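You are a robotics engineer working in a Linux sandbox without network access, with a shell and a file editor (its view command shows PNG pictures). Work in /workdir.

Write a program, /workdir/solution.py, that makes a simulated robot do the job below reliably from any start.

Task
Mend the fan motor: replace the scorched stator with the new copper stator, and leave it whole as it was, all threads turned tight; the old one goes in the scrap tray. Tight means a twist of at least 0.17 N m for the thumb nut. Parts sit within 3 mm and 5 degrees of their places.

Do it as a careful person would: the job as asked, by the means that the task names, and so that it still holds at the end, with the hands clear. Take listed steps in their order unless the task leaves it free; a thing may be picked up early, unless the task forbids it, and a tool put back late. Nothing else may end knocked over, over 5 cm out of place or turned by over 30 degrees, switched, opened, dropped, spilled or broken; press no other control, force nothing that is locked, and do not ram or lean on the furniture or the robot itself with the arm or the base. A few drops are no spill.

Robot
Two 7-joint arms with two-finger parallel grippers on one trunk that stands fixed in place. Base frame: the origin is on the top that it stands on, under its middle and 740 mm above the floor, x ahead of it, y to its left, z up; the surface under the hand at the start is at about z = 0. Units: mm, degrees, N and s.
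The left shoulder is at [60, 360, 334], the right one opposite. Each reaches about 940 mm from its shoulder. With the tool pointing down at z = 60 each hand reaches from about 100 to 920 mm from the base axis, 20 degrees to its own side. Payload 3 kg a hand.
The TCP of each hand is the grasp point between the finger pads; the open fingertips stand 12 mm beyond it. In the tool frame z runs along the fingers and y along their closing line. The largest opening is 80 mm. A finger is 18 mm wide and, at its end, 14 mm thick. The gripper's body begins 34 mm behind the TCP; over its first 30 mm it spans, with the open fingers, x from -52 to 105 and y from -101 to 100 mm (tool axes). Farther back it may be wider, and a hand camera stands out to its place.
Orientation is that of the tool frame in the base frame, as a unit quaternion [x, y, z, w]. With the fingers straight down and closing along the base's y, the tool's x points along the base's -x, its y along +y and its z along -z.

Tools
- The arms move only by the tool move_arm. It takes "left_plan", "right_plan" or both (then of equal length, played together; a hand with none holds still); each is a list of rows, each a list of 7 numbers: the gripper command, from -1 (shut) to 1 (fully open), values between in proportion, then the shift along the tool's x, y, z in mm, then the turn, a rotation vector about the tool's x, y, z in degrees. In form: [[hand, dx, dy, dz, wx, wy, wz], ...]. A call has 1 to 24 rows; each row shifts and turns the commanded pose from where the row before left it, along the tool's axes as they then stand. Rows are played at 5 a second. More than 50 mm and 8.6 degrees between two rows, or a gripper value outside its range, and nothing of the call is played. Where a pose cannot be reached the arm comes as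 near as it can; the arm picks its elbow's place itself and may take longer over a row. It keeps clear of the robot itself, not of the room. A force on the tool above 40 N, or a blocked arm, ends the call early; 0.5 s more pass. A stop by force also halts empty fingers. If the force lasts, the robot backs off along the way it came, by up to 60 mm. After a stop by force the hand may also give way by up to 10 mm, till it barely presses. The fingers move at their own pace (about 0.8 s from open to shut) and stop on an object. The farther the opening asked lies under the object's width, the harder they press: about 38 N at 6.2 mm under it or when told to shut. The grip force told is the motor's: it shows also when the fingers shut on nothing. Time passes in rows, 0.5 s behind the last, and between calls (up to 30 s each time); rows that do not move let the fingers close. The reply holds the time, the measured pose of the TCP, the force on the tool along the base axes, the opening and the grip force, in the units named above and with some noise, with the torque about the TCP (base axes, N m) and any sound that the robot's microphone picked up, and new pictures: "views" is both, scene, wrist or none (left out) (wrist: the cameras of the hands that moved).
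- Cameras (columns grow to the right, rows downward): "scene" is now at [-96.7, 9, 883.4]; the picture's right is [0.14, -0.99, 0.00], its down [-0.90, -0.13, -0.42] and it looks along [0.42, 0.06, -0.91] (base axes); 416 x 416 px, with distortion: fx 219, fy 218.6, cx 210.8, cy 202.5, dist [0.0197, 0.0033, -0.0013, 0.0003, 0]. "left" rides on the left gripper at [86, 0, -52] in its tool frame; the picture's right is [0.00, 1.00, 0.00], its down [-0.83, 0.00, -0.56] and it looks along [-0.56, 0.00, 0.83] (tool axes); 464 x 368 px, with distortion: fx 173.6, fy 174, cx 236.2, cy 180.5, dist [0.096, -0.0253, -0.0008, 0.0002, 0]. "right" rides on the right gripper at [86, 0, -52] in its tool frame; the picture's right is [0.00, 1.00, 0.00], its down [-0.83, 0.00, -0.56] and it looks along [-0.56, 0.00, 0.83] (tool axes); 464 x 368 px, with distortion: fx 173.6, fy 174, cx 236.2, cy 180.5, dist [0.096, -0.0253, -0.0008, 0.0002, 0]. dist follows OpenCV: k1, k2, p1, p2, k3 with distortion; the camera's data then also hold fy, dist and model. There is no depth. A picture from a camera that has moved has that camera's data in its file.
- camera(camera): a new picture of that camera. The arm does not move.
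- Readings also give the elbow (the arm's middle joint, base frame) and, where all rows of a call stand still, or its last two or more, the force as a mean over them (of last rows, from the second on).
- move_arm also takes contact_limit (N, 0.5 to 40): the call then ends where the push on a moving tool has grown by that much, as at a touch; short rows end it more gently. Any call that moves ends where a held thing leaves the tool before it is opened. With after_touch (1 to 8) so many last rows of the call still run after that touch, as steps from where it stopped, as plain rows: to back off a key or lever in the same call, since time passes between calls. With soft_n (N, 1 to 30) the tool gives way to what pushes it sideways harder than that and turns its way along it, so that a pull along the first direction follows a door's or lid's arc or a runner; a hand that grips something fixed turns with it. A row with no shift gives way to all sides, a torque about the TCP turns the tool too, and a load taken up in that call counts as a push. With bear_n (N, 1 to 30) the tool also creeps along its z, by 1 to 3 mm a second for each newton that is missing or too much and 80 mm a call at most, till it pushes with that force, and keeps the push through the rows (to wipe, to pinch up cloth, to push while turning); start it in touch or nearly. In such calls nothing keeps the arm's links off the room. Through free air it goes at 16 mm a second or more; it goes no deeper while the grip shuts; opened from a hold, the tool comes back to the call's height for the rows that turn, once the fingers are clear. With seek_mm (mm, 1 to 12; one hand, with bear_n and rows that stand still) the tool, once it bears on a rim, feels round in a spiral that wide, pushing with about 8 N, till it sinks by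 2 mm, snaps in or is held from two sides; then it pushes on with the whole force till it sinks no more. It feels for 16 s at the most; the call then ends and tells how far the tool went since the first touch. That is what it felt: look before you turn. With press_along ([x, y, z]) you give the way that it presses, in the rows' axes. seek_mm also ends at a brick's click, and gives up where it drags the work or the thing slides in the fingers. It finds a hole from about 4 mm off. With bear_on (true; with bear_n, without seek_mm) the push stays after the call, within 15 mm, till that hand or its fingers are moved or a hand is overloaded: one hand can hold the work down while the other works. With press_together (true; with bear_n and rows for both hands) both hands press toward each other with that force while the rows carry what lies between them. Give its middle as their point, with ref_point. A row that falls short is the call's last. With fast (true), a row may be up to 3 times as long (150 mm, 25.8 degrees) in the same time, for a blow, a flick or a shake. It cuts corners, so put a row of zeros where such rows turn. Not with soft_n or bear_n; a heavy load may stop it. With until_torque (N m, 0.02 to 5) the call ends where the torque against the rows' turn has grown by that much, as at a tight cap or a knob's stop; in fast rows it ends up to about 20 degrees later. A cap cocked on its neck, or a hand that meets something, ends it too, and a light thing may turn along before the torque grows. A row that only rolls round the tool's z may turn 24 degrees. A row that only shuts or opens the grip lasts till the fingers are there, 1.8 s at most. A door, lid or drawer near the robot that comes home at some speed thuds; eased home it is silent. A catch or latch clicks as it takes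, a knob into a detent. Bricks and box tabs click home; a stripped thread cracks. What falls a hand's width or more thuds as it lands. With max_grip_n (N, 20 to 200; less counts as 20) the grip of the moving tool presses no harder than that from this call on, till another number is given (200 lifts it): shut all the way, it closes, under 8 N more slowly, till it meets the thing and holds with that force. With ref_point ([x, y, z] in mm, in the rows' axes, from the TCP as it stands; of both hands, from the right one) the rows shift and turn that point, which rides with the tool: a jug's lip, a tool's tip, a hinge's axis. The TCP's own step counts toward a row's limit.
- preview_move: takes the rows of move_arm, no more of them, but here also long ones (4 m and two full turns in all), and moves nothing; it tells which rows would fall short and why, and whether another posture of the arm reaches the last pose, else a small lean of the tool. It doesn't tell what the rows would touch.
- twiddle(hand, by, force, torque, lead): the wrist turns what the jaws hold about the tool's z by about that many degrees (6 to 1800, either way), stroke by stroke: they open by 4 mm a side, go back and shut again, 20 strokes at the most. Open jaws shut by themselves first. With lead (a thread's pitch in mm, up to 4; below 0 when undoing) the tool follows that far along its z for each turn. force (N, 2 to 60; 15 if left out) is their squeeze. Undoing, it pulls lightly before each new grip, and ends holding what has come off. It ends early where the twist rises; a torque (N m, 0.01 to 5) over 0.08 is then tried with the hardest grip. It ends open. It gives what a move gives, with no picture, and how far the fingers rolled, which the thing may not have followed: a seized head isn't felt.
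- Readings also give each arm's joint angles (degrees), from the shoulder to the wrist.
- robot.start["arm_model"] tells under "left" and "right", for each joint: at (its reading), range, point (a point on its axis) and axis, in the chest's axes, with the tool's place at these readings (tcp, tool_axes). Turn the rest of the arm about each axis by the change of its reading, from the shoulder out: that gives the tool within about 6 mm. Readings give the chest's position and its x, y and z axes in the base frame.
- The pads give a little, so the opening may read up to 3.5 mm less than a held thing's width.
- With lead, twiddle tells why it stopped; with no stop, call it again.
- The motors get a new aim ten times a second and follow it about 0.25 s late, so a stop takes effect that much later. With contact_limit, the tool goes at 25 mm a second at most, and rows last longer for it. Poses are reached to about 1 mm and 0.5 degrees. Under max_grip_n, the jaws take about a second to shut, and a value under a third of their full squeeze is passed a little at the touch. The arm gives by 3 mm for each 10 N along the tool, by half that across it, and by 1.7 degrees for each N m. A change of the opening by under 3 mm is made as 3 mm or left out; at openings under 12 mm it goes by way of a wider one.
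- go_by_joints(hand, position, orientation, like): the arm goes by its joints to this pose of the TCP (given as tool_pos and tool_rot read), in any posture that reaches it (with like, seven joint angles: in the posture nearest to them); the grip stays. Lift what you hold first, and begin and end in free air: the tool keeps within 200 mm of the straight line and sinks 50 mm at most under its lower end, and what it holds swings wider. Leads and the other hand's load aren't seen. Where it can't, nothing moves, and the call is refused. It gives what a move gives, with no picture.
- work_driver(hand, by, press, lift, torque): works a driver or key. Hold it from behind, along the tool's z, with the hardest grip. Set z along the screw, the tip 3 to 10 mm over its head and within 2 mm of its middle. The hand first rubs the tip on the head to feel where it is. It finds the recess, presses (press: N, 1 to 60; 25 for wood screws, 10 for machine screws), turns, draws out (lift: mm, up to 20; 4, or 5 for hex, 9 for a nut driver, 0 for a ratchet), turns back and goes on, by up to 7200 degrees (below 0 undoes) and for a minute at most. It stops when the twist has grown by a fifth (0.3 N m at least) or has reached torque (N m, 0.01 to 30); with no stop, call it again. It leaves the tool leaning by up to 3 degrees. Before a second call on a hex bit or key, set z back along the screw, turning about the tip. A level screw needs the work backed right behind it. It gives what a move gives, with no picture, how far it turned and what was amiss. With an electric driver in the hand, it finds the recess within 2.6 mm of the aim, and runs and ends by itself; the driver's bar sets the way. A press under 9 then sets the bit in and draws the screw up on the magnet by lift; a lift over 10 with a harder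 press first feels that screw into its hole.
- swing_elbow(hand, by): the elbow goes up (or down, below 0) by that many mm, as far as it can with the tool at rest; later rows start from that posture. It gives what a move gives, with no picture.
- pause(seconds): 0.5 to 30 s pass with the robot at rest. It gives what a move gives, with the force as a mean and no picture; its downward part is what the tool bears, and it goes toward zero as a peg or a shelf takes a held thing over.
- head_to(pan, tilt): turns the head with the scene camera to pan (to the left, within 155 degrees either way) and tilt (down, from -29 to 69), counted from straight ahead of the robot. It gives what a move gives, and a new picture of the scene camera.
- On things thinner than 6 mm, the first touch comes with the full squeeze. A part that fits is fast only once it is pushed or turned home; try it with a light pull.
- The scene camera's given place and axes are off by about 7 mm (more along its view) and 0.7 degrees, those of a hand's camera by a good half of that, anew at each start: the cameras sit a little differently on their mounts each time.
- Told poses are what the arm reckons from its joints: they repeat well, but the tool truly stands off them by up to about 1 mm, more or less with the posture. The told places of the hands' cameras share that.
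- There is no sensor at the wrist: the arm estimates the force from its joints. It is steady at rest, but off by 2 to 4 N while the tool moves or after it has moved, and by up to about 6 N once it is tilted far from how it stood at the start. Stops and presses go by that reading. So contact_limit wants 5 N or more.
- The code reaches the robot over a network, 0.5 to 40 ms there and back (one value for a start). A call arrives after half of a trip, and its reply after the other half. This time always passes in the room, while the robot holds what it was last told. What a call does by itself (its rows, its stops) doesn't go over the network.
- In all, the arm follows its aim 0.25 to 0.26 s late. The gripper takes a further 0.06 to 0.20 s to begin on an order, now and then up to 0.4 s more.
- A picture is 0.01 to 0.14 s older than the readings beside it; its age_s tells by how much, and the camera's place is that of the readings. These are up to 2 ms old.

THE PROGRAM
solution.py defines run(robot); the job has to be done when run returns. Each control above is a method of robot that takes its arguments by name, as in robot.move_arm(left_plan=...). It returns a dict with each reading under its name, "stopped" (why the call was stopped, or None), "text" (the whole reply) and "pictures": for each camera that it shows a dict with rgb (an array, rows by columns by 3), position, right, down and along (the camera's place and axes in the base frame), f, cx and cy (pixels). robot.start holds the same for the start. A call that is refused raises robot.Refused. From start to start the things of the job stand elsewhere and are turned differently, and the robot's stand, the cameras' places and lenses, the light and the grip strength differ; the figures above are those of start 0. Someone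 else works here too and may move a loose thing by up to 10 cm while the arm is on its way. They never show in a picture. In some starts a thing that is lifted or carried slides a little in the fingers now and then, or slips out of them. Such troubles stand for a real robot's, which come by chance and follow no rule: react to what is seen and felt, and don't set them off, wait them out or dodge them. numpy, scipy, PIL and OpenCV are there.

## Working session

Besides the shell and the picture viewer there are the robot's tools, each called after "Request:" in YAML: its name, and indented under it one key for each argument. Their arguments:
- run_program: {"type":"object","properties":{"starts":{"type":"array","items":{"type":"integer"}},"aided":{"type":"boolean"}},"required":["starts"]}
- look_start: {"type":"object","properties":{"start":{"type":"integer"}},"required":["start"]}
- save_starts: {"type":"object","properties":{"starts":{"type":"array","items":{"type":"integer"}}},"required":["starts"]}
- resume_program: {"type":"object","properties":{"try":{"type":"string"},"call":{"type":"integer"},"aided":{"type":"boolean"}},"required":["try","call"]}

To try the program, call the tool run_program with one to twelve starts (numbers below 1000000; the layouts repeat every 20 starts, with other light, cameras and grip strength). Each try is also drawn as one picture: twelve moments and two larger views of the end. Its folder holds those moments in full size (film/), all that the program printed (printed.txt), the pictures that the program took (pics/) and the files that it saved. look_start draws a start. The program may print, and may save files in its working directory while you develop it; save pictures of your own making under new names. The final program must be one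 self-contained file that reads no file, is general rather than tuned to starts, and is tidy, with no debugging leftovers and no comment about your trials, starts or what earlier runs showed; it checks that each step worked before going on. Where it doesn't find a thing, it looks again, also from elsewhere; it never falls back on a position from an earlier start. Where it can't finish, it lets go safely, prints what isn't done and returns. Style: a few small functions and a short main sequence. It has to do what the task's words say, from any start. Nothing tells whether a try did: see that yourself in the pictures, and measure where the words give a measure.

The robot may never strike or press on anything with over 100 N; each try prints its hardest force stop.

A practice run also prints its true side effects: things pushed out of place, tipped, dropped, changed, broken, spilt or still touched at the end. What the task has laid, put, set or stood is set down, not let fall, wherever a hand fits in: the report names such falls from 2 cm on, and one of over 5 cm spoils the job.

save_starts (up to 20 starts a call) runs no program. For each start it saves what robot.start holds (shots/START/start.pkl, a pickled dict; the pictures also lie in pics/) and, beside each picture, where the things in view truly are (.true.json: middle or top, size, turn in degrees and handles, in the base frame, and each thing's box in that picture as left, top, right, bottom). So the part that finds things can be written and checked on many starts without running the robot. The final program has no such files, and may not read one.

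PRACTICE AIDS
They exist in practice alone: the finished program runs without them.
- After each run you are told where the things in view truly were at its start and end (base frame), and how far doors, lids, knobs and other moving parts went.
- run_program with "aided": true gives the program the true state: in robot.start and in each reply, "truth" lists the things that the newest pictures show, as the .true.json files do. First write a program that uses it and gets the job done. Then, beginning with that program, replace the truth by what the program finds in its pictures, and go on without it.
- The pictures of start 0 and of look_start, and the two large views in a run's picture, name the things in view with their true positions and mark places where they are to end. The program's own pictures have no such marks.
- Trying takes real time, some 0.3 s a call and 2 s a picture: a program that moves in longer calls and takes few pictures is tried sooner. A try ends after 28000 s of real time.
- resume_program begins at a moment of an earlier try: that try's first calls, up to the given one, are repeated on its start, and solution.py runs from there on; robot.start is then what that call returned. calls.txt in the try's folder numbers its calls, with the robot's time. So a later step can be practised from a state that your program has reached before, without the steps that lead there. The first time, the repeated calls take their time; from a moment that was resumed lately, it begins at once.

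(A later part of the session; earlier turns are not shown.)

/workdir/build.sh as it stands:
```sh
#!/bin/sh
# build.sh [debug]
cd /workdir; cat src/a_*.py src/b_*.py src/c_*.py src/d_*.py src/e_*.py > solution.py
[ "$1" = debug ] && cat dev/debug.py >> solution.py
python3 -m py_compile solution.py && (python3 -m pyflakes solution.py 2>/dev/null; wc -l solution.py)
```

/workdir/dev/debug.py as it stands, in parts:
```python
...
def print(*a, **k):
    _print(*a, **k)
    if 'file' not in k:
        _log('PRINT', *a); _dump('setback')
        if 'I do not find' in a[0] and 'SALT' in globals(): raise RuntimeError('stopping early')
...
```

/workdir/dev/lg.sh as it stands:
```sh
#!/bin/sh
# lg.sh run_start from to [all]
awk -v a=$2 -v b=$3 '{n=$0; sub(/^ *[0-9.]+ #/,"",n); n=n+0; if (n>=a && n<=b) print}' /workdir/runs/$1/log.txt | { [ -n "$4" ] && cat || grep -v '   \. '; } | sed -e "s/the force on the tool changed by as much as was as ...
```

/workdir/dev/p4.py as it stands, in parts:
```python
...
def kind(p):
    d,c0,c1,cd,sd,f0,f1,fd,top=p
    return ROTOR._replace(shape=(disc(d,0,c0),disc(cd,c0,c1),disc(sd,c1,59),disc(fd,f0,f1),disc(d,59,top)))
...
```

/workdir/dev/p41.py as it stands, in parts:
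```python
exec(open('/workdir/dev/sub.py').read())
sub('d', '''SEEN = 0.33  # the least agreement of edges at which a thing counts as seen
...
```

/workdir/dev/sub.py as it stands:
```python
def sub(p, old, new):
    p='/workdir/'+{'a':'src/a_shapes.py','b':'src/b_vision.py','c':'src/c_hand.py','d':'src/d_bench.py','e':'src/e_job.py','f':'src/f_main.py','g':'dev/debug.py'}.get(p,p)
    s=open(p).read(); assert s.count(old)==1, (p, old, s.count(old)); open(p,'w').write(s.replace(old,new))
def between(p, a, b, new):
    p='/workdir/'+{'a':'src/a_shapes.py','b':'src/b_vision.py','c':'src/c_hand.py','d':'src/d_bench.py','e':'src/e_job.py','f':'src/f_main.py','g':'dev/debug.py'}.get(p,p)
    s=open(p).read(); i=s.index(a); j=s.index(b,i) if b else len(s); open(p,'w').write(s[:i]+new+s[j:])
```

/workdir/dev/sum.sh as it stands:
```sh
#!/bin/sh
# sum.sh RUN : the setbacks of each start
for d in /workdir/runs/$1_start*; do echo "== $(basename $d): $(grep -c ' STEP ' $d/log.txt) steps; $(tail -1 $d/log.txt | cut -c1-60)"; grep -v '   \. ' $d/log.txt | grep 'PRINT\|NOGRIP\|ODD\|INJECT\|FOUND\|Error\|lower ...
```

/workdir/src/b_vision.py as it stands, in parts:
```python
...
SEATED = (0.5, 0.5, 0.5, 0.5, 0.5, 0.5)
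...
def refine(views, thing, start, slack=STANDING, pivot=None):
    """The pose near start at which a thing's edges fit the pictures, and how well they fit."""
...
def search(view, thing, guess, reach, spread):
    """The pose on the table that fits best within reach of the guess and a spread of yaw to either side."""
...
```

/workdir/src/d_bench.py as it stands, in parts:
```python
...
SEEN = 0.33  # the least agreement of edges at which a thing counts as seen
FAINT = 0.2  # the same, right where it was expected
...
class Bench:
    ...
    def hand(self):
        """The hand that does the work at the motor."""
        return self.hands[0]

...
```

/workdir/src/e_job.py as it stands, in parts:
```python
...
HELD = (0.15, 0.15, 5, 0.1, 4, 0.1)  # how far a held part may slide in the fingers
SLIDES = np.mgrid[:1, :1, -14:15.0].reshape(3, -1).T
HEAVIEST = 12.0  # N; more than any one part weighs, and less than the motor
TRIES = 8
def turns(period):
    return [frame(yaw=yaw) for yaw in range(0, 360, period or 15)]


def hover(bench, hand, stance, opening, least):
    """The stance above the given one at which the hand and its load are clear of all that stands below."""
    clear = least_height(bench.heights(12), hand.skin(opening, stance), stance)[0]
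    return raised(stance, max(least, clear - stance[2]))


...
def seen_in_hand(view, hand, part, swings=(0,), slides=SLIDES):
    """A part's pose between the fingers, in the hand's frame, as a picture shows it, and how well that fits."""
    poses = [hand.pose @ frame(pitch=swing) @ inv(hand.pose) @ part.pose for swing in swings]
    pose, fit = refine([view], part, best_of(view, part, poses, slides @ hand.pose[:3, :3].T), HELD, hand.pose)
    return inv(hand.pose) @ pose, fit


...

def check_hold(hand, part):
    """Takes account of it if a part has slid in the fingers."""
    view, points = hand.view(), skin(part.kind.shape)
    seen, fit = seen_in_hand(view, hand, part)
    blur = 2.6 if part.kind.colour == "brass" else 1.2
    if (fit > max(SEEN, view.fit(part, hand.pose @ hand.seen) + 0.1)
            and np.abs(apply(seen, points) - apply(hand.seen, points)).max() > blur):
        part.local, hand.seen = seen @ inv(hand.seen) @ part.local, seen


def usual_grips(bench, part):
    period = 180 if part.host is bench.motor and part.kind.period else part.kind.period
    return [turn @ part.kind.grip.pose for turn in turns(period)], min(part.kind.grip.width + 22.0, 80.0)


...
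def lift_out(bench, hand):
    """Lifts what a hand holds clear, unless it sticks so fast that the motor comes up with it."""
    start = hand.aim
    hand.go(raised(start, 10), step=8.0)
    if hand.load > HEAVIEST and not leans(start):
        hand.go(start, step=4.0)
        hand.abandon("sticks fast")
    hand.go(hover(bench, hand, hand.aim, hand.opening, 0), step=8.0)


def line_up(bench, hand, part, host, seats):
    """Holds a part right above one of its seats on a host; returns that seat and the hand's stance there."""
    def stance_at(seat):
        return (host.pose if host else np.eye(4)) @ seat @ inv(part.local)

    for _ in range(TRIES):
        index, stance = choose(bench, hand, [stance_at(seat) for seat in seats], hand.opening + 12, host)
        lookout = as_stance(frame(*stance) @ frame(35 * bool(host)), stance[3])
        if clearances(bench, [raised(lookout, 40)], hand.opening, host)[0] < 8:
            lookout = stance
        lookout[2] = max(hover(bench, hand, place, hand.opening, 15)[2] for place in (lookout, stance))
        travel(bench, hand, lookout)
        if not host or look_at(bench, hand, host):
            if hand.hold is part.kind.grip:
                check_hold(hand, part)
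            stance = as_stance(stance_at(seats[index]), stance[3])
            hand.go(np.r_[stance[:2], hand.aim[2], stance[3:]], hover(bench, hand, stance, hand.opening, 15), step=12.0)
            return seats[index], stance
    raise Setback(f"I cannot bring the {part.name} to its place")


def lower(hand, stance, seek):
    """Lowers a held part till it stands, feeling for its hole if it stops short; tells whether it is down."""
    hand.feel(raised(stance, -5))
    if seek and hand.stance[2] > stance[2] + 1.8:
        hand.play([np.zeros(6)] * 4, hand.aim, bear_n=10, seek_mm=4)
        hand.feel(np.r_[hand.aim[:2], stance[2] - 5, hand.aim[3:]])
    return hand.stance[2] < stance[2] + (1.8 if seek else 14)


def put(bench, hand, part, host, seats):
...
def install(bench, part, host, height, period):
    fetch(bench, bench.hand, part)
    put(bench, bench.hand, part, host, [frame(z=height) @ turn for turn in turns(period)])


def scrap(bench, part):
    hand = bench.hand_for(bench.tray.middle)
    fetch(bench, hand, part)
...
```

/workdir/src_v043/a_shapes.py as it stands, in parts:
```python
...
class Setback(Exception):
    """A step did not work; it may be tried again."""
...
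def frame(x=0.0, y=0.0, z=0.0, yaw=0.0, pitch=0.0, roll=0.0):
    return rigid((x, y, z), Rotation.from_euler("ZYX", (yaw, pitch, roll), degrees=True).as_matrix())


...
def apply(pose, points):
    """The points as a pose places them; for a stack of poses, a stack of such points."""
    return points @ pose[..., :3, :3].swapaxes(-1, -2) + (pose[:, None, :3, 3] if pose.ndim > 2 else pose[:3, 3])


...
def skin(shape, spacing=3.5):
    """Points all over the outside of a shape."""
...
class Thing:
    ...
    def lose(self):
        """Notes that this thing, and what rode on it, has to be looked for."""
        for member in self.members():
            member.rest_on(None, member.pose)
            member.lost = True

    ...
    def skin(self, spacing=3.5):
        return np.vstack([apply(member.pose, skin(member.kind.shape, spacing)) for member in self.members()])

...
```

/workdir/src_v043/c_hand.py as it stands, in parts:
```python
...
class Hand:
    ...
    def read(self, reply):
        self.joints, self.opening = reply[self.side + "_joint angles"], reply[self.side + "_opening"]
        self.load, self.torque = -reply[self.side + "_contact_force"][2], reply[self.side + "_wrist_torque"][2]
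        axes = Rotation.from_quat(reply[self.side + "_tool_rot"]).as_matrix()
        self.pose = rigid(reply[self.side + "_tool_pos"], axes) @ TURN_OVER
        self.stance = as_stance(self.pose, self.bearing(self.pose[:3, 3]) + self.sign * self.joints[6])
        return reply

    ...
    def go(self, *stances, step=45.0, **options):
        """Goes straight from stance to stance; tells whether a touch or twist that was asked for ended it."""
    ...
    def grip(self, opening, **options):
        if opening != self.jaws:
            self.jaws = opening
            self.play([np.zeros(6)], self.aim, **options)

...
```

```bash
cd /workdir && for a in "037_start38 385 420" "037_start50 530 590" "043_start84 415 440" "041_start61 58 70"; do echo "== $a"; W=130 dev/lg.sh $a | head -14; done
```

```text
== 037_start38 385 420
 760.5 #389 locate bracket 4 70 None [492.1 -94.9 2.5 -105.0 0.0 -0.0] fit 0.79 err [0.1 1.1 1.8] yaw -1.0 tilt 0
 760.5 #389 locate bracket 4 25 None [492.1 -94.9 2.5 -105.0 0.0 -0.0] fit 0.79 err [0.1 1.1 1.8] yaw -1.0 tilt 0
 760.5 #389 FOUND bracket None [316.0 149.0 26.0] tilt 0 fit 0.79 err [0.1 1.1 1.8] yaw -1.0 tilt 0
 799.8 #394 spot motor True [0.6] [227.7 135.4 0.9 -66.2] err [-1.3 1.4 0.9] yaw -1.2 tilt 0
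 803.9 #397 spot motor True [0.59] [228.1 135.2 1.9 -66.1] err [-0.9 1.2 1.9] yaw -1.1 tilt 0
 806.7 #400 inhand rotor fit 0.48 seen [ -2.5 -0.4 -86.1 -0. 1.4 -0.1] kept [ -0.4 0. -86.7 0. 0. 0. ] err [-1. 0.2 1.9] yaw 0.0 t
 814.1 #404 spot rotor block True [0.91] [360.5 370.8 3.2 -90.6] err [0.5 0.8 3.2] yaw -0.6 tilt 0
 814.9 #405 inhand rotor fit 0.55 seen [ 0. -0.3 -85.9 0. -0.3 -0.1] kept [ -0.4 0. -86.7 0. 0. 0. ] err [-0.9 -0.3 1.4] yaw 0.0 t
 820.4 #407 lower True [ 0.1 0.5 -1.5 0. -0. 0.1]
 823.8 #410 spot rotor block True [0.61] [359.5 371.9 -0.4 -90.6] err [-0.5 1.9 -0.4] yaw -0.6 tilt 0
 823.8 #410 STEP scrap ['scorched stator'] cpu 212
 831.9 #415 spot motor True [0.72] [228.7 136. 1.8 -66. ] err [-0.3 2. 1.8] yaw -1.0 tilt 0
 835.8 #418 spot motor True [0.43 0.43] [227.2 136.3 0.6 -65.9] err [-1.8 2.3 0.6] yaw -0.9 tilt 0
== 037_start50 530 590
1289.0 #539 spot motor True [0.75] [ 166.5 65.1 -0.1 -112.4] err [ 0.5 -0.9 -0.1] yaw -0.4 tilt 0
1296.5 #542 spot rotor block True [0.97] [356.8 269.4 0.1 -89.9] err [-0.2 -0.6 0.1] yaw 0.1 tilt 0
1296.5 #542 LOST rotor at [-169.0 -7.0 0.0]
1315.1 #551 locate rotor 4 70 None [214.0 264.1 9.3 16.3 0.0 78.0] fit 0.42 err [ 0.6 -1.7 -1.6] yaw 0.0 tilt 78
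1315.1 #551 locate rotor 4 25 None [214.1 264.2 9.2 16.2 -0.0 78.0] fit 0.42 err [ 0.5 -1.6 -1.8] yaw 0.0 tilt 78
1315.1 #551 FOUND rotor None [-162.0 0.0 20.0] tilt 78 fit 0.42 err [ 0.5 -1.6 -1.8] yaw 0.0 tilt 78
1358.6 #560 ODD rotor 8 [234.0 196.0 25.0 106.0 -18.0 0.0] o 7.3 rest 0
1359.3 #561 inhand rotor fit 0.36 seen [ 63.3 -0.1 -36.4 -0. -59.1 0. ] kept [ 63.3 0. -37.1 0. -60. 0. ] err [ 0.8 -1.5 -1.8] yaw
1360.2 #566 PRINT Trying again: the right hand has no room at [357. 269.].
1371.8 #574 lower True [-0.6 -0.4 1.1 0.2 -0.3 0.2]
1392.8 #583 spot motor True [0.78] [ 166.1 65.2 0.1 -112. ] err [ 0.1 -0.8 0.1] yaw 0.0 tilt 0
1398.5 #585 spot rotor block True [0.96] [357.4 269.4 0.3 -89.9] err [ 0.4 -0.6 0.3] yaw 0.1 tilt 0
1398.5 #585 LOST rotor at [-165.0 -4.0 -0.0]
== 043_start84 415 440
1024.3 #415 ODD rotor 8 [500.0 -208.0 26.0 95.0 20.0 -15.0] o 7.6 rest 0
1025.0 #416 inhand rotor fit 0.51 seen [-60.2 -0.1 -42.8 -0. 54.5 0. ] kept [-60.6 0. -42.5 0. 55. 0. ] err [ 0.2 0.7 -1.3] yaw 0.
1045.7 #426 spot rotor block True [0.96] [361.6 277.2 1.1 -99.8] err [1.6 0.2 1.1] yaw 0.2 tilt 0
1046.5 #427 PRINT Trying again: the right hand fell short of [362. 277. 106. 65. -55. 0.].
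== 041_start61 58 70
 137.4 #63 locate new stator 4 70 None [328.1 88.1 -1.3 -29.8 0.0 -0.0] fit 0.63 err [ 0.1 0.1 -1.3] yaw 0.2 tilt 0
 137.4 #63 locate new stator 4 25 None [328.1 88.1 -1.3 -29.8 0.0 -0.0] fit 0.63 err [ 0.1 0.1 -1.3] yaw 0.2 tilt 0
 137.4 #63 FOUND new stator None [-180.0 -11.0 18.0] tilt 0 fit 0.63 err [ 0.1 0.1 -1.3] yaw 0.2 tilt 0
 137.4 #63 range [-23. 212.]
 171.4 #68 spot motor True [0.68] [325.7 -92.8 -0.5 -94.4] err [ 0.7 0.2 -0.5] yaw -0.4 tilt 0
```

```bash
cd /workdir && cat > dev/e1.py <<'EOF'
exec(open('/workdir/dev/sub.py').read())
sub('e', '''SLIDES = np.mgrid[:1, :1, -14:15.0].reshape(3, -1).T
''', '''SLIDES = np.mgrid[:1, :1, -14:15.0].reshape(3, -1).T  # the shifts at which a held part is looked for
SLIPS = np.mgrid[-6:7:1.5, :1, -30:8:1.2].reshape(3, -1).T  # the same, if it has all but slipped out
''')
between('e', 'def check_hold(', 'def usual_grips(', '''def check_hold(hand, part):
    """Takes account of it if a part has slid or swung out of its usual grip."""
    if hand.hold is not part.kind.grip:
        return
    view, points = hand.view(), skin(part.kind.shape)
    near, far = seen_in_hand(view, hand, part), seen_in_hand(view, hand, part, range(-24, 25, 4), SLIPS)
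    seen, fit = far if far[1] > near[1] + 0.15 else near
    blur = 2.6 if part.kind.colour == "brass" else 1.2
    if (fit > max(SEEN, view.fit(part, hand.pose @ hand.seen) + 0.1)
            and np.abs(apply(seen, points) - apply(hand.seen, points)).max() > blur):
        part.local, hand.seen = seen @ inv(hand.seen) @ part.local, seen


''')
sub('e', '''    hand.go(hover(bench, hand, hand.aim, hand.opening, 0), step=8.0)
''', '''    hand.go(hover(bench, hand, hand.aim, hand.opening, 0), step=8.0)
    check_hold(hand, hand.riders[0])
''')
sub('e', '''            if hand.hold is part.kind.grip:
                check_hold(hand, part)
''', '''            check_hold(hand, part)
''')
sub('e', '''    return hand.stance[2] < stance[2] + (1.8 if seek else 14)
''', '''    return hand.stance[2] < stance[2] + (1.8 if seek else 14) and norm((hand.stance - stance)[:2]) < 8
''')
sub('e', '''    put(bench, bench.hand, part, host, [frame(z=height) @ turn for turn in turns(period)])
''', '''    put(bench, bench.hand, part, host, [frame(z=height) @ turn for turn in turns(period)])
    if part is not bench.collar and refine([bench.hand.view()], part, part.pose, SEATED)[1] < FAINT:
        part.lose()
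        raise Setback(f"the {part.name} does not sit in its place")
''')
EOF
cat dev/sub.py; python3 dev/e1.py && sed -n '/^def check_hold/,/^def usual/p' src/e_job.py && grep -n "lift_out(" src/e_job.py
```

```text
def sub(p, old, new):
    p='/workdir/'+{'a':'src/a_shapes.py','b':'src/b_vision.py','c':'src/c_hand.py','d':'src/d_bench.py','e':'src/e_job.py','f':'src/f_main.py','g':'dev/debug.py'}.get(p,p)
    s=open(p).read(); assert s.count(old)==1, (p, old, s.count(old)); open(p,'w').write(s.replace(old,new))
def between(p, a, b, new):
    p='/workdir/'+{'a':'src/a_shapes.py','b':'src/b_vision.py','c':'src/c_hand.py','d':'src/d_bench.py','e':'src/e_job.py','f':'src/f_main.py','g':'dev/debug.py'}.get(p,p)
    s=open(p).read(); i=s.index(a); j=s.index(b,i) if b else len(s); open(p,'w').write(s[:i]+new+s[j:])
def check_hold(hand, part):
    """Takes account of it if a part has slid or swung out of its usual grip."""
    if hand.hold is not part.kind.grip:
        return
    view, points = hand.view(), skin(part.kind.shape)
    near, far = seen_in_hand(view, hand, part), seen_in_hand(view, hand, part, range(-24, 25, 4), SLIPS)
    seen, fit = far if far[1] > near[1] + 0.15 else near
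    blur = 2.6 if part.kind.colour == "brass" else 1.2
    if (fit > max(SEEN, view.fit(part, hand.pose @ hand.seen) + 0.1)
            and np.abs(apply(seen, points) - apply(hand.seen, points)).max() > blur):
        part.local, hand.seen = seen @ inv(hand.seen) @ part.local, seen


def usual_grips(bench, part):
88:    lift_out(bench, hand)
91:def lift_out(bench, hand):
136:        lift_out(bench, hand)
319:    lift_out(bench, hand)
480:            return lift_out(bench, hand)
504:    lift_out(bench, hand)
```

```bash
cd /workdir && ./build.sh debug && python3 -c "import ast;ast.parse(open('solution.py').read())" && W=150 dev/lg.sh 046_start98 285 310 all | head -40
```

```text
1832 solution.py
 458.6 #285 r move 3 [232.8 126.6 149.9 114.7 -0.1 -0.1] o 29.9 F [0.4 0.9 -0.4] Tz 0.02 q [59 11 10 134 -3 34 -41] 
 463.4 #286 r move 21 [359.0 369.9 138.0 120.0 -0.1 0.2] o 29.9 F [-1.0 -0.3 1.5] Tz 0.21 q [63 60 8 52 -7 67 -49] 
 464.1 #287 r move 1 pic [358.9 369.9 137.9 120.0 -0.1 0.1] o 29.9 F [-0.9 -0.2 1.8] Tz 0.24 q [63 60 8 52 -7 67 -49] 
 464.1 #287 spot rotor block True [0.65] [358.9 370.2 0.2 -89.8] err [-1.1 0.2 0.2] yaw 0.2 tilt 0
 464.9 #288 r move 1 [358.8 370.0 123.1 120.0 -0.1 0.1] o 29.9 F [-0.7 -0.8 0.4] Tz 0.02 q [63 61 8 52 -7 65 -49] 
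 467.2 #289 r move 9 cl [358.7 369.6 88.2 120.0 -0.1 0.1] o 29.9 F [0.2 -1.4 0.7] Tz 0.08 q [63 64 8 52 -8 63 -49] 
 467.9 #290 r move 1 pic [358.6 369.5 87.9 120.0 -0.1 0.1] o 29.9 F [0.4 -1.3 0.6] Tz 0.08 q [63 64 8 52 -8 63 -49] 
 467.9 #290 spot rotor block True [0.72] [358.7 370.5 0.7 -89.8] err [-1.3 0.5 0.7] yaw 0.2 tilt 0
 468.7 #291 r move 1 [359.5 369.8 88.2 120.3 0.3 -0.0] o 29.9 F [-1.0 -0.6 0.3] Tz 0.03 q [63 65 7 51 -8 63 -49] 
 469.9 #292 r move 1 grip [359.2 370.3 88.3 120.3 0.2 0.1] o 7.6 F [-1.7 -0.3 0.1] Tz 0.0 q [63 65 8 51 -8 63 -49] 
 470.6 #293 r move 1 pic [359.2 370.3 88.3 120.3 0.2 0.1] o 7.6 F [-1.6 -0.2 0.0] Tz 0.01 q [63 65 8 51 -8 63 -49] 
 470.6 #293 inhand rotor fit 0.60 seen [ -0.5 0.1 -85.4 0. 0.8 0. ] kept [ 0.7 0. -85.6 0. 0. 0. ] err [-1.2 1.8 0.7] yaw 0.0 tilt 0
 471.6 #294 r move 2 [359.3 370.1 98.3 120.3 0.2 0.1] o 7.6 F [-0.4 -0.7 -3.5] Tz -0.05 q [63 64 8 51 -8 64 -49] 
 472.7 #295 r move 3 [359.1 370.0 117.2 120.3 0.2 0.1] o 6.8 F [-0.3 -0.6 -2.5] Tz -0.05 q [63 62 8 52 -8 65 -49] 
 477.6 #297 r move 21 [213.3 167.4 202.0 114.8 0.3 0.2] o 6.8 F [-0.7 0.3 -0.8] Tz -0.07 q [62 10 11 126 -3 44 -38] 
 478.3 #298 r move 1 pic [213.5 167.5 202.0 114.8 0.3 0.2] o 6.8 F [-0.7 0.4 -0.9] Tz -0.07 q [62 10 11 126 -3 44 -38] 
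 478.3 #298 spot motor True [0.69] [228.1 135.8 0.5 -65.6] err [-0.9 -0.2 0.5] yaw -0.6 tilt 0
 479.1 #299 r move 1 pic [213.4 167.5 202.0 114.8 0.3 0.2] o 6.8 F [-0.7 0.5 -0.9] Tz -0.07 q [62 10 11 126 -3 44 -38] 
 479.1 #299 inhand rotor fit 0.27 seen [ 6.6 -0.1 -97.5 0. -3.6 -0. ] kept [ 0.7 0. -85.6 0. 0. 0. ] err [ 4.1 -11.1 24.4] yaw 0.0 tilt 16
 481.1 #300 r move 7 [230.2 132.7 167.0 114.1 0.1 0.1] o 6.8 F [4.0 -8.5 10.9] Tz 0.12 q [59 10 11 132 -3 37 -40] 
 485.8 #301 r move 24 cl [231.0 132.1 128.0 114.0 0.2 0.1] o 6.8 F [3.5 -7.3 4.5] Tz -0.02 q [59 15 10 133 -5 32 -39] ["stopped in row 21: TOUCH
 487.0 #302 r move 15 cl [231.9 130.8 128.2 114.0 0.3 0.2] o 6.8 F [1.7 -8.5 4.9] Tz 0.23 q [59 15 10 133 -5 32 -39] ["stopped in row 3: TOUCH
 492.1 #303 r move 4 {'bear_n': 10 'seek_mm': 4} [241.9 102.9 101.8 112.7 -1.3 -0.9] o 6.8 F [-0.5 -0.7 2.7] Tz 0.08 q [57 15 10 139 -5 24 -40] ['the 
 493.1 #304 r move 2 cl [241.9 102.9 101.8 112.9 -1.3 -0.9] o 6.8 F [-1.1 -2.4 6.9] Tz 0.1 q [57 15 10 139 -6 24 -40] 
 493.1 #304 lower True [ 13.5 -32.2 -2.4 -1.5 -1.3 -0.9]
 494.4 #305 r move 1 [241.9 102.8 101.7 112.7 -1.3 -0.9] o 20.2 F [-0.2 -0.6 1.5] Tz 0.03 q [57 15 10 139 -6 24 -40] 
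 495.7 #306 r move 4 [241.5 103.2 144.8 112.7 -1.3 -0.9] o 20.2 F [0.7 -1.8 1.5] Tz -0.07 q [56 9 11 139 -3 30 -41] 
 496.4 #307 r move 1 pic [241.5 103.2 144.5 112.7 -1.3 -0.9] o 20.2 F [0.8 -1.7 1.6] Tz -0.07 q [56 9 11 139 -3 30 -41] 
 496.4 #307 spot motor True [0.55] [227.4 137.1 0.5 -65.5] err [-1.6 1.1 0.5] yaw -0.5 tilt 0
 496.4 #307 STEP fit_collar [] cpu 23
 496.4 #307 STEP install ['bracket' 'motor' 58.8 180] cpu 23
 498.1 #309 r move 1 [241.5 103.2 144.4 112.7 -1.3 -0.9] o 61.6 F [0.7 -1.7 1.6] Tz -0.08 q [56 9 11 139 -3 30 -41] 
 499.0 #310 r move 1 [241.6 103.0 149.5 112.7 -1.3 -0.9] o 61.6 F [1.3 -1.6 1.0] Tz -0.13 q [56 8 11 139 -3 30 -42] 
```

Request:
run_program:
  starts: [98,200,201,202,203,204,205,206,207,208,209,210]
  aided: true

```text
start 98: the program ran to its end; ended at 814 s after 540 calls; force stops 0; side effects: none; picture: runs/047_start98/film.png
truly, at the start (base frame, mm): motor base middle [229.0, 136.0, 52.0], turned -65.0 degrees; copper stator middle [417.0, 77.0, 20.0], turned -39.0 degrees; bearing bracket middle [229.0, 136.0, 82.0], turned -65.0 degrees; thumb nut middle [209.0, 179.0, 101.0], turned -65.0 degrees; thumb nut middle [249.0, 92.0, 101.0], turned -65.0 degrees; scorched stator middle [229.0, 136.0, 47.0], turned -65.0 degrees; scrap top [290.0, -70.0, 4.0], turned -90.0 degrees; fan motor leaflet middle [603.0, 250.0, 133.0], turned -95.0 degrees; rotor block middle [360.0, 370.0, 10.0], turned -90.0 degrees; scrap tray middle [290.0, -70.0, 11.0], turned -90.0 degrees
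truly, at the end (base frame, mm): motor base middle [226.0, 135.0, 52.0], turned -64.0 degrees; copper stator middle [226.0, 135.0, 47.0], turned 26.0 degrees; rotor middle [226.0, 135.0, 71.0], turned -64.0 degrees; bearing bracket middle [226.0, 135.0, 82.0], turned -64.0 degrees; thumb nut middle [205.0, 178.0, 101.0], turned -134.0 degrees; thumb nut middle [248.0, 92.0, 101.0], turned 40.0 degrees; scorched stator middle [290.0, -68.0, 24.0], turned -30.0 degrees; scrap top [290.0, -70.0, 4.0], turned -90.0 degrees

start 200: the program ran to its end; ended at 1019 s after 616 calls; force stops 0; side effects: none; picture: runs/047_start200/film.png
truly, at the start (base frame, mm): motor base middle [255.0, 141.0, 52.0], turned -132.0 degrees; copper stator middle [314.0, -30.0, 20.0], turned 19.0 degrees; bearing bracket middle [255.0, 141.0, 82.0], turned -132.0 degrees; thumb nut middle [287.0, 176.0, 101.0], turned -132.0 degrees; thumb nut middle [223.0, 105.0, 101.0], turned -132.0 degrees; scorched stator middle [255.0, 141.0, 47.0], turned -132.0 degrees; scrap top [290.0, -170.0, 4.0], turned -90.0 degrees; fan motor leaflet middle [558.0, 180.0, 133.0], turned -100.0 degrees; rotor block middle [360.0, 270.0, 10.0], turned -90.0 degrees
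truly, at the end (base frame, mm): motor base middle [255.0, 138.0, 52.0], turned -135.0 degrees; copper stator middle [255.0, 138.0, 47.0], turned -45.0 degrees; rotor middle [255.0, 138.0, 71.0], turned -150.0 degrees; bearing bracket middle [255.0, 138.0, 82.0], turned 45.0 degrees; thumb nut middle [289.0, 173.0, 101.0], turned 107.0 degrees; thumb nut middle [222.0, 104.0, 101.0], turned -68.0 degrees; scorched stator middle [291.0, -170.0, 24.0], turned -60.0 degrees; scrap top [290.0, -170.0, 4.0], turned -90.0 degrees
Trying again: the bracket slipped out of the fingers.

start 201: the program ran to its end; ended at 986 s after 589 calls; force stops 1, the hardest at 40 N; side effects: none; picture: runs/047_start201/film.png
truly, at the start (base frame, mm): motor base middle [325.0, -93.0, 52.0], turned -94.0 degrees; copper stator middle [164.0, -1.0, 20.0], turned 153.0 degrees; rotor middle [325.0, -93.0, 71.0], turned -94.0 degrees; bearing bracket middle [325.0, -93.0, 82.0], turned -94.0 degrees; thumb nut middle [329.0, -45.0, 101.0], turned -94.0 degrees; thumb nut middle [322.0, -141.0, 101.0], turned -94.0 degrees; scorched stator middle [325.0, -93.0, 47.0], turned -94.0 degrees; scrap top [170.0, -135.0, 4.0], turned -50.0 degrees; fan motor leaflet middle [562.0, 2.0, 133.0], turned -88.0 degrees; primary coil middle [290.0, -405.0, 14.0], turned -90.0 degrees; fibre spacer middle [292.0, -498.0, 20.0], turned -90.0 degrees; iron yoke middle [380.0, -540.0, 12.0], turned -90.0 degrees; fibre spacer middle [292.0, -582.0, 20.0], turned -90.0 degrees; spacer board middle [250.0, -540.0, 9.0], turned -90.0 degrees
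truly, at the end (base frame, mm): motor base middle [322.0, -93.0, 52.0], turned -94.0 degrees; copper stator middle [322.0, -94.0, 47.0], turned 85.0 degrees; rotor middle [322.0, -94.0, 71.0], turned -94.0 degrees; bearing bracket middle [322.0, -94.0, 82.0], turned -95.0 degrees; thumb nut middle [326.0, -45.0, 101.0], turned 174.0 degrees; thumb nut middle [319.0, -141.0, 101.0], turned 86.0 degrees; scorched stator middle [170.0, -134.0, 24.0], turned -95.0 degrees; scrap top [170.0, -135.0, 4.0], turned -50.0 degrees

start 202: the program ran to its end; ended at 1228 s after 685 calls; force stops 0; side effects: none; picture: runs/047_start202/film.png
truly, at the start (base frame, mm): motor base middle [329.0, 26.0, 52.0], turned -60.0 degrees; copper stator middle [203.0, -127.0, 20.0], turned 124.0 degrees; bearing bracket middle [329.0, 26.0, 82.0], turned -60.0 degrees; thumb nut middle [305.0, 67.0, 101.0], turned -60.0 degrees; thumb nut middle [353.0, -16.0, 101.0], turned -60.0 degrees; scorched stator middle [329.0, 26.0, 47.0], turned -60.0 degrees; scrap top [240.0, -270.0, 4.0], turned -90.0 degrees; fan motor leaflet middle [526.0, -65.0, 133.0], turned -87.0 degrees; scrap tray middle [240.0, -270.0, 11.0], turned -90.0 degrees; primary coil middle [290.0, -505.0, 14.0], turned -90.0 degrees; rotor block middle [310.0, 170.0, 10.0], turned -90.0 degrees
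truly, at the end (base frame, mm): motor base middle [328.0, 27.0, 52.0], turned -61.0 degrees; copper stator middle [329.0, 27.0, 47.0], turned -151.0 degrees; rotor middle [329.0, 27.0, 71.0], turned -62.0 degrees; bearing bracket middle [329.0, 27.0, 82.0], turned -62.0 degrees; thumb nut middle [305.0, 69.0, 101.0], turned -166.0 degrees; thumb nut middle [351.0, -15.0, 101.0], turned -32.0 degrees; scorched stator middle [241.0, -269.0, 24.0], turned -120.0 degrees; scrap top [240.0, -270.0, 4.0], turned -90.0 degrees
Trying again: the bracket slipped out of the fingers.
Trying again: the thumb nut slipped out of the fingers.

start 203: the program ran to its end; ended at 887 s after 553 calls; force stops 0; side effects: none; picture: runs/047_start203/film.png
truly, at the start (base frame, mm): motor base middle [328.0, 32.0, 52.0], turned -117.0 degrees; copper stator middle [190.0, 110.0, 20.0], turned -105.0 degrees; bearing bracket middle [328.0, 32.0, 82.0], turned -117.0 degrees; scorched stator middle [328.0, 32.0, 47.0], turned -117.0 degrees; scrap top [112.0, -154.0, 4.0], turned -42.0 degrees; fan motor leaflet middle [534.0, 100.0, 133.0], turned -91.0 degrees; rotor block middle [310.0, 220.0, 10.0], turned -90.0 degrees; primary coil middle [290.0, -455.0, 14.0], turned -90.0 degrees; iron yoke middle [380.0, -590.0, 12.0], turned -90.0 degrees; fibre spacer middle [292.0, -548.0, 20.0], turned -90.0 degrees
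truly, at the end (base frame, mm): motor base middle [329.0, 30.0, 52.0], turned -116.0 degrees; copper stator middle [330.0, 30.0, 47.0], turned -116.0 degrees; rotor middle [329.0, 30.0, 71.0], turned -116.0 degrees; bearing bracket middle [330.0, 30.0, 82.0], turned -116.0 degrees; thumb nut middle [350.0, 74.0, 101.0], turned 19.0 degrees; thumb nut middle [308.0, -13.0, 101.0], turned 160.0 degrees; scorched stator middle [114.0, -153.0, 24.0], turned -131.0 degrees; scrap top [112.0, -154.0, 4.0], turned -42.0 degrees

start 204: the program ran to its end; ended at 875 s after 559 calls; force stops 0; side effects: none; picture: runs/047_start204/film.png
truly, at the start (base frame, mm): motor base middle [350.0, 82.0, 52.0], turned -113.0 degrees; copper stator middle [195.0, 81.0, 20.0], turned -16.0 degrees; bearing bracket middle [350.0, 82.0, 82.0], turned -113.0 degrees; thumb nut middle [369.0, 126.0, 101.0], turned -113.0 degrees; thumb nut middle [331.0, 38.0, 101.0], turned -113.0 degrees; scorched stator middle [350.0, 82.0, 47.0], turned -113.0 degrees; scrap top [187.0, -114.0, 4.0], turned 146.0 degrees; fan motor leaflet middle [556.0, 171.0, 133.0], turned -87.0 degrees; rotor block middle [360.0, 270.0, 10.0], turned -90.0 degrees
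truly, at the end (base frame, mm): motor base middle [349.0, 82.0, 52.0], turned -114.0 degrees; copper stator middle [349.0, 82.0, 47.0], turned -24.0 degrees; rotor middle [349.0, 82.0, 71.0], turned -114.0 degrees; bearing bracket middle [348.0, 82.0, 82.0], turned -114.0 degrees; thumb nut middle [368.0, 126.0, 101.0], turned -88.0 degrees; thumb nut middle [330.0, 38.0, 101.0], turned 148.0 degrees; scorched stator middle [186.0, -113.0, 24.0], turned -109.0 degrees; scrap top [187.0, -114.0, 4.0], turned 146.0 degrees

start 205: the program ran to its end; ended at 825 s after 541 calls; force stops 0; side effects: none; picture: runs/047_start205/film.png
truly, at the start (base frame, mm): motor base middle [150.0, 51.0, 52.0], turned -80.0 degrees; copper stator middle [298.0, -19.0, 20.0], turned 18.0 degrees; bearing bracket middle [150.0, 51.0, 82.0], turned -80.0 degrees; thumb nut middle [141.0, 98.0, 101.0], turned -80.0 degrees; thumb nut middle [158.0, 3.0, 101.0], turned -80.0 degrees; scorched stator middle [150.0, 51.0, 47.0], turned -80.0 degrees; scrap top [290.0, -170.0, 4.0], turned -90.0 degrees; fan motor leaflet middle [579.0, 51.0, 133.0], turned -91.0 degrees; rotor block middle [360.0, 270.0, 10.0], turned -90.0 degrees; scrap tray middle [290.0, -170.0, 11.0], turned -90.0 degrees; primary coil middle [340.0, -405.0, 14.0], turned -90.0 degrees; primary coil middle [250.0, -405.0, 14.0], turned -90.0 degrees; fibre spacer middle [342.0, -498.0, 20.0], turned -90.0 degrees; iron yoke middle [430.0, -540.0, 12.0], turned -90.0 degrees
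truly, at the end (base frame, mm): motor base middle [152.0, 49.0, 52.0], turned -78.0 degrees; copper stator middle [152.0, 49.0, 47.0], turned 12.0 degrees; rotor middle [152.0, 49.0, 71.0], turned -78.0 degrees; bearing bracket middle [152.0, 49.0, 82.0], turned -78.0 degrees; thumb nut middle [142.0, 96.0, 101.0], turned -78.0 degrees; thumb nut middle [161.0, 2.0, 101.0], turned -130.0 degrees; scorched stator middle [293.0, -168.0, 24.0], turned -30.0 degrees; scrap top [290.0, -170.0, 4.0], turned -90.0 degrees

start 206: the program ran to its end; ended at 835 s after 541 calls; force stops 0; side effects: none; picture: runs/047_start206/film.png
truly, at the start (base frame, mm): motor base middle [321.0, 120.0, 52.0], turned -59.0 degrees; copper stator middle [328.0, -43.0, 20.0], turned 142.0 degrees; rotor middle [321.0, 120.0, 71.0], turned -59.0 degrees; bearing bracket middle [321.0, 120.0, 82.0], turned -59.0 degrees; thumb nut middle [297.0, 161.0, 101.0], turned -59.0 degrees; thumb nut middle [346.0, 78.0, 101.0], turned -59.0 degrees; scorched stator middle [321.0, 120.0, 47.0], turned -59.0 degrees; scrap top [290.0, -170.0, 4.0], turned -90.0 degrees; fan motor leaflet middle [579.0, 121.0, 133.0], turned -90.0 degrees; rotor block middle [360.0, 270.0, 10.0], turned -90.0 degrees; scrap tray middle [290.0, -170.0, 11.0], turned -90.0 degrees
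truly, at the end (base frame, mm): motor base middle [321.0, 122.0, 52.0], turned -59.0 degrees; copper stator middle [321.0, 122.0, 47.0], turned -149.0 degrees; rotor middle [322.0, 122.0, 71.0], turned -60.0 degrees; bearing bracket middle [322.0, 122.0, 82.0], turned -59.0 degrees; thumb nut middle [297.0, 164.0, 101.0], turned -32.0 degrees; thumb nut middle [346.0, 81.0, 101.0], turned 27.0 degrees; scorched stator middle [292.0, -170.0, 24.0], turned -15.0 degrees; scrap top [290.0, -170.0, 4.0], turned -90.0 degrees

start 207: the program ran to its end; ended at 1052 s after 639 calls; force stops 0; side effects: none; picture: runs/047_start207/film.png
truly, at the start (base frame, mm): motor base middle [188.0, 139.0, 52.0], turned -115.0 degrees; copper stator middle [295.0, -67.0, 20.0], turned -169.0 degrees; bearing bracket middle [188.0, 139.0, 82.0], turned -115.0 degrees; thumb nut middle [208.0, 182.0, 101.0], turned -115.0 degrees; thumb nut middle [168.0, 95.0, 101.0], turned -115.0 degrees; scorched stator middle [188.0, 139.0, 47.0], turned -115.0 degrees; scrap top [152.0, -163.0, 4.0], turned -132.0 degrees; fan motor leaflet middle [570.0, -41.0, 133.0], turned -99.0 degrees; rotor block middle [360.0, 170.0, 10.0], turned -90.0 degrees
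truly, at the end (base frame, mm): motor base middle [187.0, 138.0, 52.0], turned -115.0 degrees; copper stator middle [186.0, 138.0, 47.0], turned 155.0 degrees; rotor middle [187.0, 138.0, 71.0], turned -115.0 degrees; bearing bracket middle [186.0, 138.0, 82.0], turned -115.0 degrees; thumb nut middle [207.0, 181.0, 101.0], turned 68.0 degrees; thumb nut middle [167.0, 94.0, 101.0], turned 35.0 degrees; scorched stator middle [152.0, -162.0, 24.0], turned -116.0 degrees; scrap top [152.0, -163.0, 4.0], turned -132.0 degrees
Trying again: the rotor slipped out of the fingers.

start 208: the program ran to its end; ended at 848 s after 556 calls; force stops 0; side effects: none; picture: runs/047_start208/film.png
truly, at the start (base frame, mm): motor base middle [180.0, 77.0, 52.0], turned -97.0 degrees; copper stator middle [393.0, -25.0, 20.0], turned 146.0 degrees; bearing bracket middle [180.0, 77.0, 82.0], turned -97.0 degrees; thumb nut middle [186.0, 125.0, 101.0], turned -97.0 degrees; thumb nut middle [174.0, 30.0, 101.0], turned -97.0 degrees; scorched stator middle [180.0, 77.0, 47.0], turned -97.0 degrees; scrap top [261.0, -87.0, 4.0], turned -23.0 degrees; fan motor leaflet middle [623.0, -6.0, 133.0], turned -93.0 degrees; rotor block middle [360.0, 270.0, 10.0], turned -90.0 degrees; scrap tray middle [261.0, -87.0, 11.0], turned -23.0 degrees
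truly, at the end (base frame, mm): motor base middle [180.0, 77.0, 52.0], turned -97.0 degrees; copper stator middle [179.0, 78.0, 47.0], turned 173.0 degrees; rotor middle [179.0, 77.0, 71.0], turned -97.0 degrees; bearing bracket middle [179.0, 77.0, 82.0], turned -97.0 degrees; thumb nut middle [186.0, 125.0, 101.0], turned -150.0 degrees; thumb nut middle [174.0, 30.0, 101.0], turned -86.0 degrees; scorched stator middle [260.0, -87.0, 24.0], turned -98.0 degrees; scrap top [261.0, -87.0, 4.0], turned -23.0 degrees

start 209: the program ran to its end; ended at 897 s after 576 calls; force stops 0; side effects: none; picture: runs/047_start209/film.png
truly, at the start (base frame, mm): motor base middle [326.0, -11.0, 52.0], turned -86.0 degrees; copper stator middle [160.0, -42.0, 20.0], turned -56.0 degrees; bearing bracket middle [326.0, -11.0, 82.0], turned -86.0 degrees; thumb nut middle [323.0, 37.0, 101.0], turned -86.0 degrees; scorched stator middle [326.0, -11.0, 47.0], turned -86.0 degrees; scrap top [240.0, -220.0, 4.0], turned -90.0 degrees; fan motor leaflet middle [558.0, 38.0, 133.0], turned -93.0 degrees; rotor block middle [310.0, 220.0, 10.0], turned -90.0 degrees
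truly, at the end (base frame, mm): motor base middle [328.0, -10.0, 52.0], turned -87.0 degrees; copper stator middle [329.0, -9.0, 47.0], turned -87.0 degrees; bearing bracket middle [329.0, -9.0, 82.0], turned -87.0 degrees; thumb nut middle [326.0, 38.0, 101.0], turned 37.0 degrees; thumb nut middle [331.0, -58.0, 101.0], turned -132.0 degrees; scorched stator middle [241.0, -220.0, 24.0], turned -90.0 degrees; scrap top [240.0, -220.0, 4.0], turned -90.0 degrees

start 210: the program ran to its end; ended at 988 s after 591 calls; force stops 0; side effects: none; picture: runs/047_start210/film.png
truly, at the start (base frame, mm): motor base middle [166.0, 67.0, 52.0], turned -113.0 degrees; copper stator middle [324.0, 26.0, 20.0], turned -29.0 degrees; bearing bracket middle [166.0, 67.0, 82.0], turned -113.0 degrees; scorched stator middle [166.0, 67.0, 47.0], turned -113.0 degrees; scrap top [290.0, -170.0, 4.0], turned -90.0 degrees; fan motor leaflet middle [542.0, 160.0, 133.0], turned -100.0 degrees; rotor block middle [360.0, 270.0, 10.0], turned -90.0 degrees; scrap tray middle [290.0, -170.0, 11.0], turned -90.0 degrees; primary coil middle [340.0, -405.0, 14.0], turned -90.0 degrees
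truly, at the end (base frame, mm): motor base middle [169.0, 67.0, 52.0], turned -115.0 degrees; copper stator middle [169.0, 67.0, 47.0], turned -115.0 degrees; rotor middle [169.0, 67.0, 71.0], turned -116.0 degrees; bearing bracket middle [168.0, 67.0, 82.0], turned -116.0 degrees; thumb nut middle [189.0, 110.0, 101.0], turned 178.0 degrees; thumb nut middle [148.0, 24.0, 101.0], turned 164.0 degrees; scorched stator middle [292.0, -172.0, 24.0], turned -15.0 degrees; scrap top [290.0, -170.0, 4.0], turned -90.0 degrees
Trying again: the new stator is not where it was.
```

```bash
cd /workdir && dev/sum.sh 047; grep -h "inhand" runs/047_start*/log.txt | python3 -c "
import sys,re
import numpy as np
L=sys.stdin.read().split('\n'); n=0
for a,b in zip(L,L[1:]):
    ma,mb=(re.search(r'#(\d+) inhand (.*?) fit (\S+)',x) for x in (a,b))
    if ma and mb and ma.group(1)==mb.group(1):
        n+=1
        if float(mb.group(3))>float(ma.group(3))+0.09: print(re.sub(' +',' ',a)[:170]); print(re.sub(' +',' ',b)[:170])
print(n)
"; grep -n "force on the tool\|stopped" runs/047_start201/log.txt | grep -v "as much as was asked\|twist\|torque" | cut -c1-330 | head
```

```text
== 047_start200: 12 steps; 1019.2 #616 END cpu 69
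 341.7 #205 ! the bracket slipped out of the fingers.
 381.4 #222 FOUND bracket motor [0 0 83] tilt 0 fit 0.41 err [ 0.3 -0.7 0.4] yaw -0.8 tilt 0
== 047_start201: 12 steps;  986.0 #589 END cpu 72
 101.5 #42 ODD new stator 56 [163 -1 32 153 0 0] o 55.8 rest 0
 135.6 #63 FOUND new stator None [-180 -6 19] tilt 0 fit 0.68 err [-0.5 -0. -0.8] yaw -0.1 tilt 0
== 047_start202: 12 steps; 1227.7 #685 END cpu 210
 337.8 #202 ! the bracket slipped out of the fingers.
 382.2 #222 FOUND bracket motor [0 0 83] tilt 0 fit 0.40 err [0.5 1.9 0.2] yaw 0.2 tilt 0
 743.9 #444 ! the thumb nut slipped out of the fingers.
 829.9 #473 FOUND thumb nut None [-32 -88 6] tilt 180 fit 0.84 err [-0.4 0.5 -0.1] yaw 0 tilt 180
 873.4 #481 ODD thumb nut 23 [238 12 16 31 -20 -0] o 21.6 rest 111
 912.5 #504 FOUND thumb nut None [-146 -84 5] tilt 0 fit 0.89 err [-0.5 0.6 -1.2] yaw 0 tilt 0
== 047_start203: 12 steps;  886.7 #553 END cpu 35
== 047_start204: 12 steps;  874.9 #559 END cpu 32
== 047_start205: 12 steps;  825.4 #541 END cpu 30
== 047_start206: 12 steps;  834.9 #541 END cpu 27
== 047_start207: 12 steps; 1052.0 #639 END cpu 124
 370.6 #234 ! the rotor slipped out of the fingers.
 407.5 #249 FOUND rotor motor [0 -0 71] tilt 0 fit 0.57 err [-0.5 0.3 0. ] yaw 0 tilt 0
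 456.1 #258 FOUND collar rotor [0 -0 82] tilt 0 fit 0.62 err [-0.5 0.3 0. ] yaw 0 tilt 0
== 047_start208: 12 steps;  848.0 #556 END cpu 28
== 047_start209: 12 steps;  896.6 #576 END cpu 43
== 047_start210: 12 steps;  987.6 #591 END cpu 80
 458.8 #278 ! the new stator is not where it was.
 541.7 #305 FOUND new stator None [32 234 18] tilt 0 fit 0.66 err [-0.2 -0.8 -1. ] yaw 0.2 tilt 0
== 047_start98: 12 steps;  813.5 #540 END cpu 27
 435.1 #240 inhand bracket fit 0.54 seen [ 0.5 0.3 -36.8 0.1 -1.1 -0. ] kept [ 0. 0. -35.5 0. 0. 0. ] err [-0.9 0.5 0.8] yaw 0.1 tilt 0
 435.1 #240 inhand bracket fit 0.69 seen [ -1.7 0.5 -35.9 0. 0.3 0. ] kept [ 0. 0. -35.5 0. 0. 0. ] err [-0.9 0.5 0.8] yaw 0.1 tilt 0
 744.5 #445 inhand thumb nut fit 0.72 seen [ -1.1 0.2 -14.5 0. 2.3 0. ] kept [ -0.6 0. -16.1 0. 0. 0. ] err [ 1.1 0.7 -0.1] yaw 0.0 tilt 0
 744.5 #445 inhand thumb nut fit 0.82 seen [ 4.3 0.1 -17.5 -0. -1.4 0. ] kept [ -0.6 0. -16.1 0. 0. 0. ] err [ 1.1 0.7 -0.1] yaw 0.0 tilt 0
247
423: 615.9 #347    . r move 4 {'contact_limit': 7.0} [324.3, -101.3, 53.6, 85.5, 0.0, 0.0] o 55.8 F [0.5, 0.3, -2.2] Tz -0.03 q [54, 11, -7, 159, 10, 8, -48] ['stopped in row 4 (right hand): the force on the tool passed its limit at 40 N (the readings are from after the stop); the commanded pose is now the me']
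```

```bash
cd /workdir && W=210 dev/lg.sh 047_start201 338 354 all
```

```text
 601.2 #338 r move 1 [340.3 84.5 38.3 149.7 -0.1 0.3] o 55.8 F [0.1 -0.1 -2.9] Tz -0.08 q [55 28 2 130 -2 21 -90] 
 602.0 #339 r move 1 pic [340.3 84.5 38.1 149.7 -0.1 0.3] o 55.8 F [0.2 -0.2 -2.9] Tz -0.09 q [55 28 2 130 -2 21 -90] 
 602.0 #339 inhand new stator fit 0.74 seen [ 9.7 0.1 -27.3 0. 0.2 0. ] kept [ 10. 0. -27.1 0. 0. 0. ] err [-1.3 1.5 -1. ] yaw -0.3 tilt 0
 602.0 #339 inhand new stator fit 0.74 seen [ 9.7 0.1 -27.3 0. 0.2 0. ] kept [ 10. 0. -27.1 0. 0. 0. ] err [-1.3 1.5 -1. ] yaw -0.3 tilt 0
 603.1 #341 r move 1 [340.0 83.9 48.1 149.7 -0.1 0.3] o 55.8 F [1.4 -0.2 -2.9] Tz -0.2 q [55 26 2 131 -2 22 -90] 
 607.1 #342 r move 16 [327.5 -70.3 142.8 86.0 0.1 -0.1] o 55.8 F [1.1 0.1 -3.3] Tz 0.03 q [53 -4 -6 157 -1 26 -37] 
 607.8 #343 r move 1 pic [327.5 -70.2 142.9 86.1 0.1 -0.1] o 55.8 F [1.1 0.1 -3.3] Tz 0.05 q [53 -4 -6 157 -1 26 -37] 
 607.8 #343 spot motor True [0.81] [324.9 -92. 0.3 -94.6] err [-0.1 1. 0.3] yaw 0.4 tilt 0
 608.6 #344 r move 1 pic [327.5 -70.2 142.9 86.1 0.1 -0.1] o 55.8 F [1.1 0.1 -3.3] Tz 0.05 q [53 -4 -6 157 -1 26 -37] 
 608.6 #344 inhand new stator fit 0.78 seen [ 9.8 0.2 -28. 0. 0. -0. ] kept [ 10. 0. -27.1 0. 0. 0. ] err [ 0.2 2.7 -0.2] yaw 0.1 tilt 0
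 608.6 #344 inhand new stator fit 0.78 seen [ 9.8 0.2 -28.1 0. 0. -0. ] kept [ 10. 0. -27.1 0. 0. 0. ] err [ 0.2 2.7 -0.2] yaw 0.1 tilt 0
 611.1 #345 r move 9 [324.2 -102.2 80.8 85.5 -0.1 -0.1] o 55.8 F [0.5 -0.5 -1.8] Tz 0.25 q [52 5 -7 161 2 13 -43] 
 614.6 #346 r move 16 cl [324.3 -101.1 56.1 85.5 -0.1 -0.1] o 55.8 F [0.9 0.2 -3.0] Tz 0.01 q [55 10 -8 160 9 9 -48] ["stopped in row 15: TOUCH
 615.9 #347 r move 4 cl [324.3 -101.3 53.6 85.5 0.0 0.0] o 55.8 F [0.5 0.3 -2.2] Tz -0.03 q [54 11 -7 159 10 8 -48] ['stopped in row 4: the force on the tool passed its limit at 40 N (the readings are from afte
 615.9 #347 lower True [ 0.2 0.6 -0.9 0.2 -0. 0. ]
 616.9 #348 r move 1 [324.4 -101.2 53.6 85.5 0.0 0.0] o 67.8 F [0.3 0.5 1.0] Tz -0.03 q [54 11 -7 159 10 8 -48] 
 618.0 #349 r move 3 [324.7 -101.4 98.9 85.5 0.0 0.0] o 67.8 F [0.2 -0.6 0.2] Tz -0.12 q [57 1 -12 161 1 17 -41] 
 618.8 #350 r move 1 pic [324.8 -101.3 98.7 85.5 0.0 0.0] o 67.8 F [0.2 -0.6 0.1] Tz -0.12 q [57 1 -12 161 1 17 -42] 
 618.8 #350 spot motor True [0.75] [324.4 -92.2 0.6 -94.2] err [-0.6 1.8 0.6] yaw -0.2 tilt 0
 619.6 #351 r move 1 pic [324.8 -101.3 98.7 85.5 0.0 0.0] o 67.8 F [0.2 -0.6 0.1] Tz -0.13 q [57 1 -12 161 1 17 -42] 
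 619.6 #351 STEP install ['rotor' 'motor' 18.0 0] cpu 65
 621.2 #353 r move 1 [324.8 -101.3 98.6 85.5 0.0 0.0] o 29.8 F [0.2 -0.6 0.1] Tz -0.13 q [57 1 -12 161 1 17 -42] 
 622.5 #354 r move 3 [324.3 -101.4 149.5 85.5 0.0 0.0] o 29.8 F [1.0 0.0 0.4] Tz 0.04 q [55 -9 -12 161 -4 27 -38] 
```

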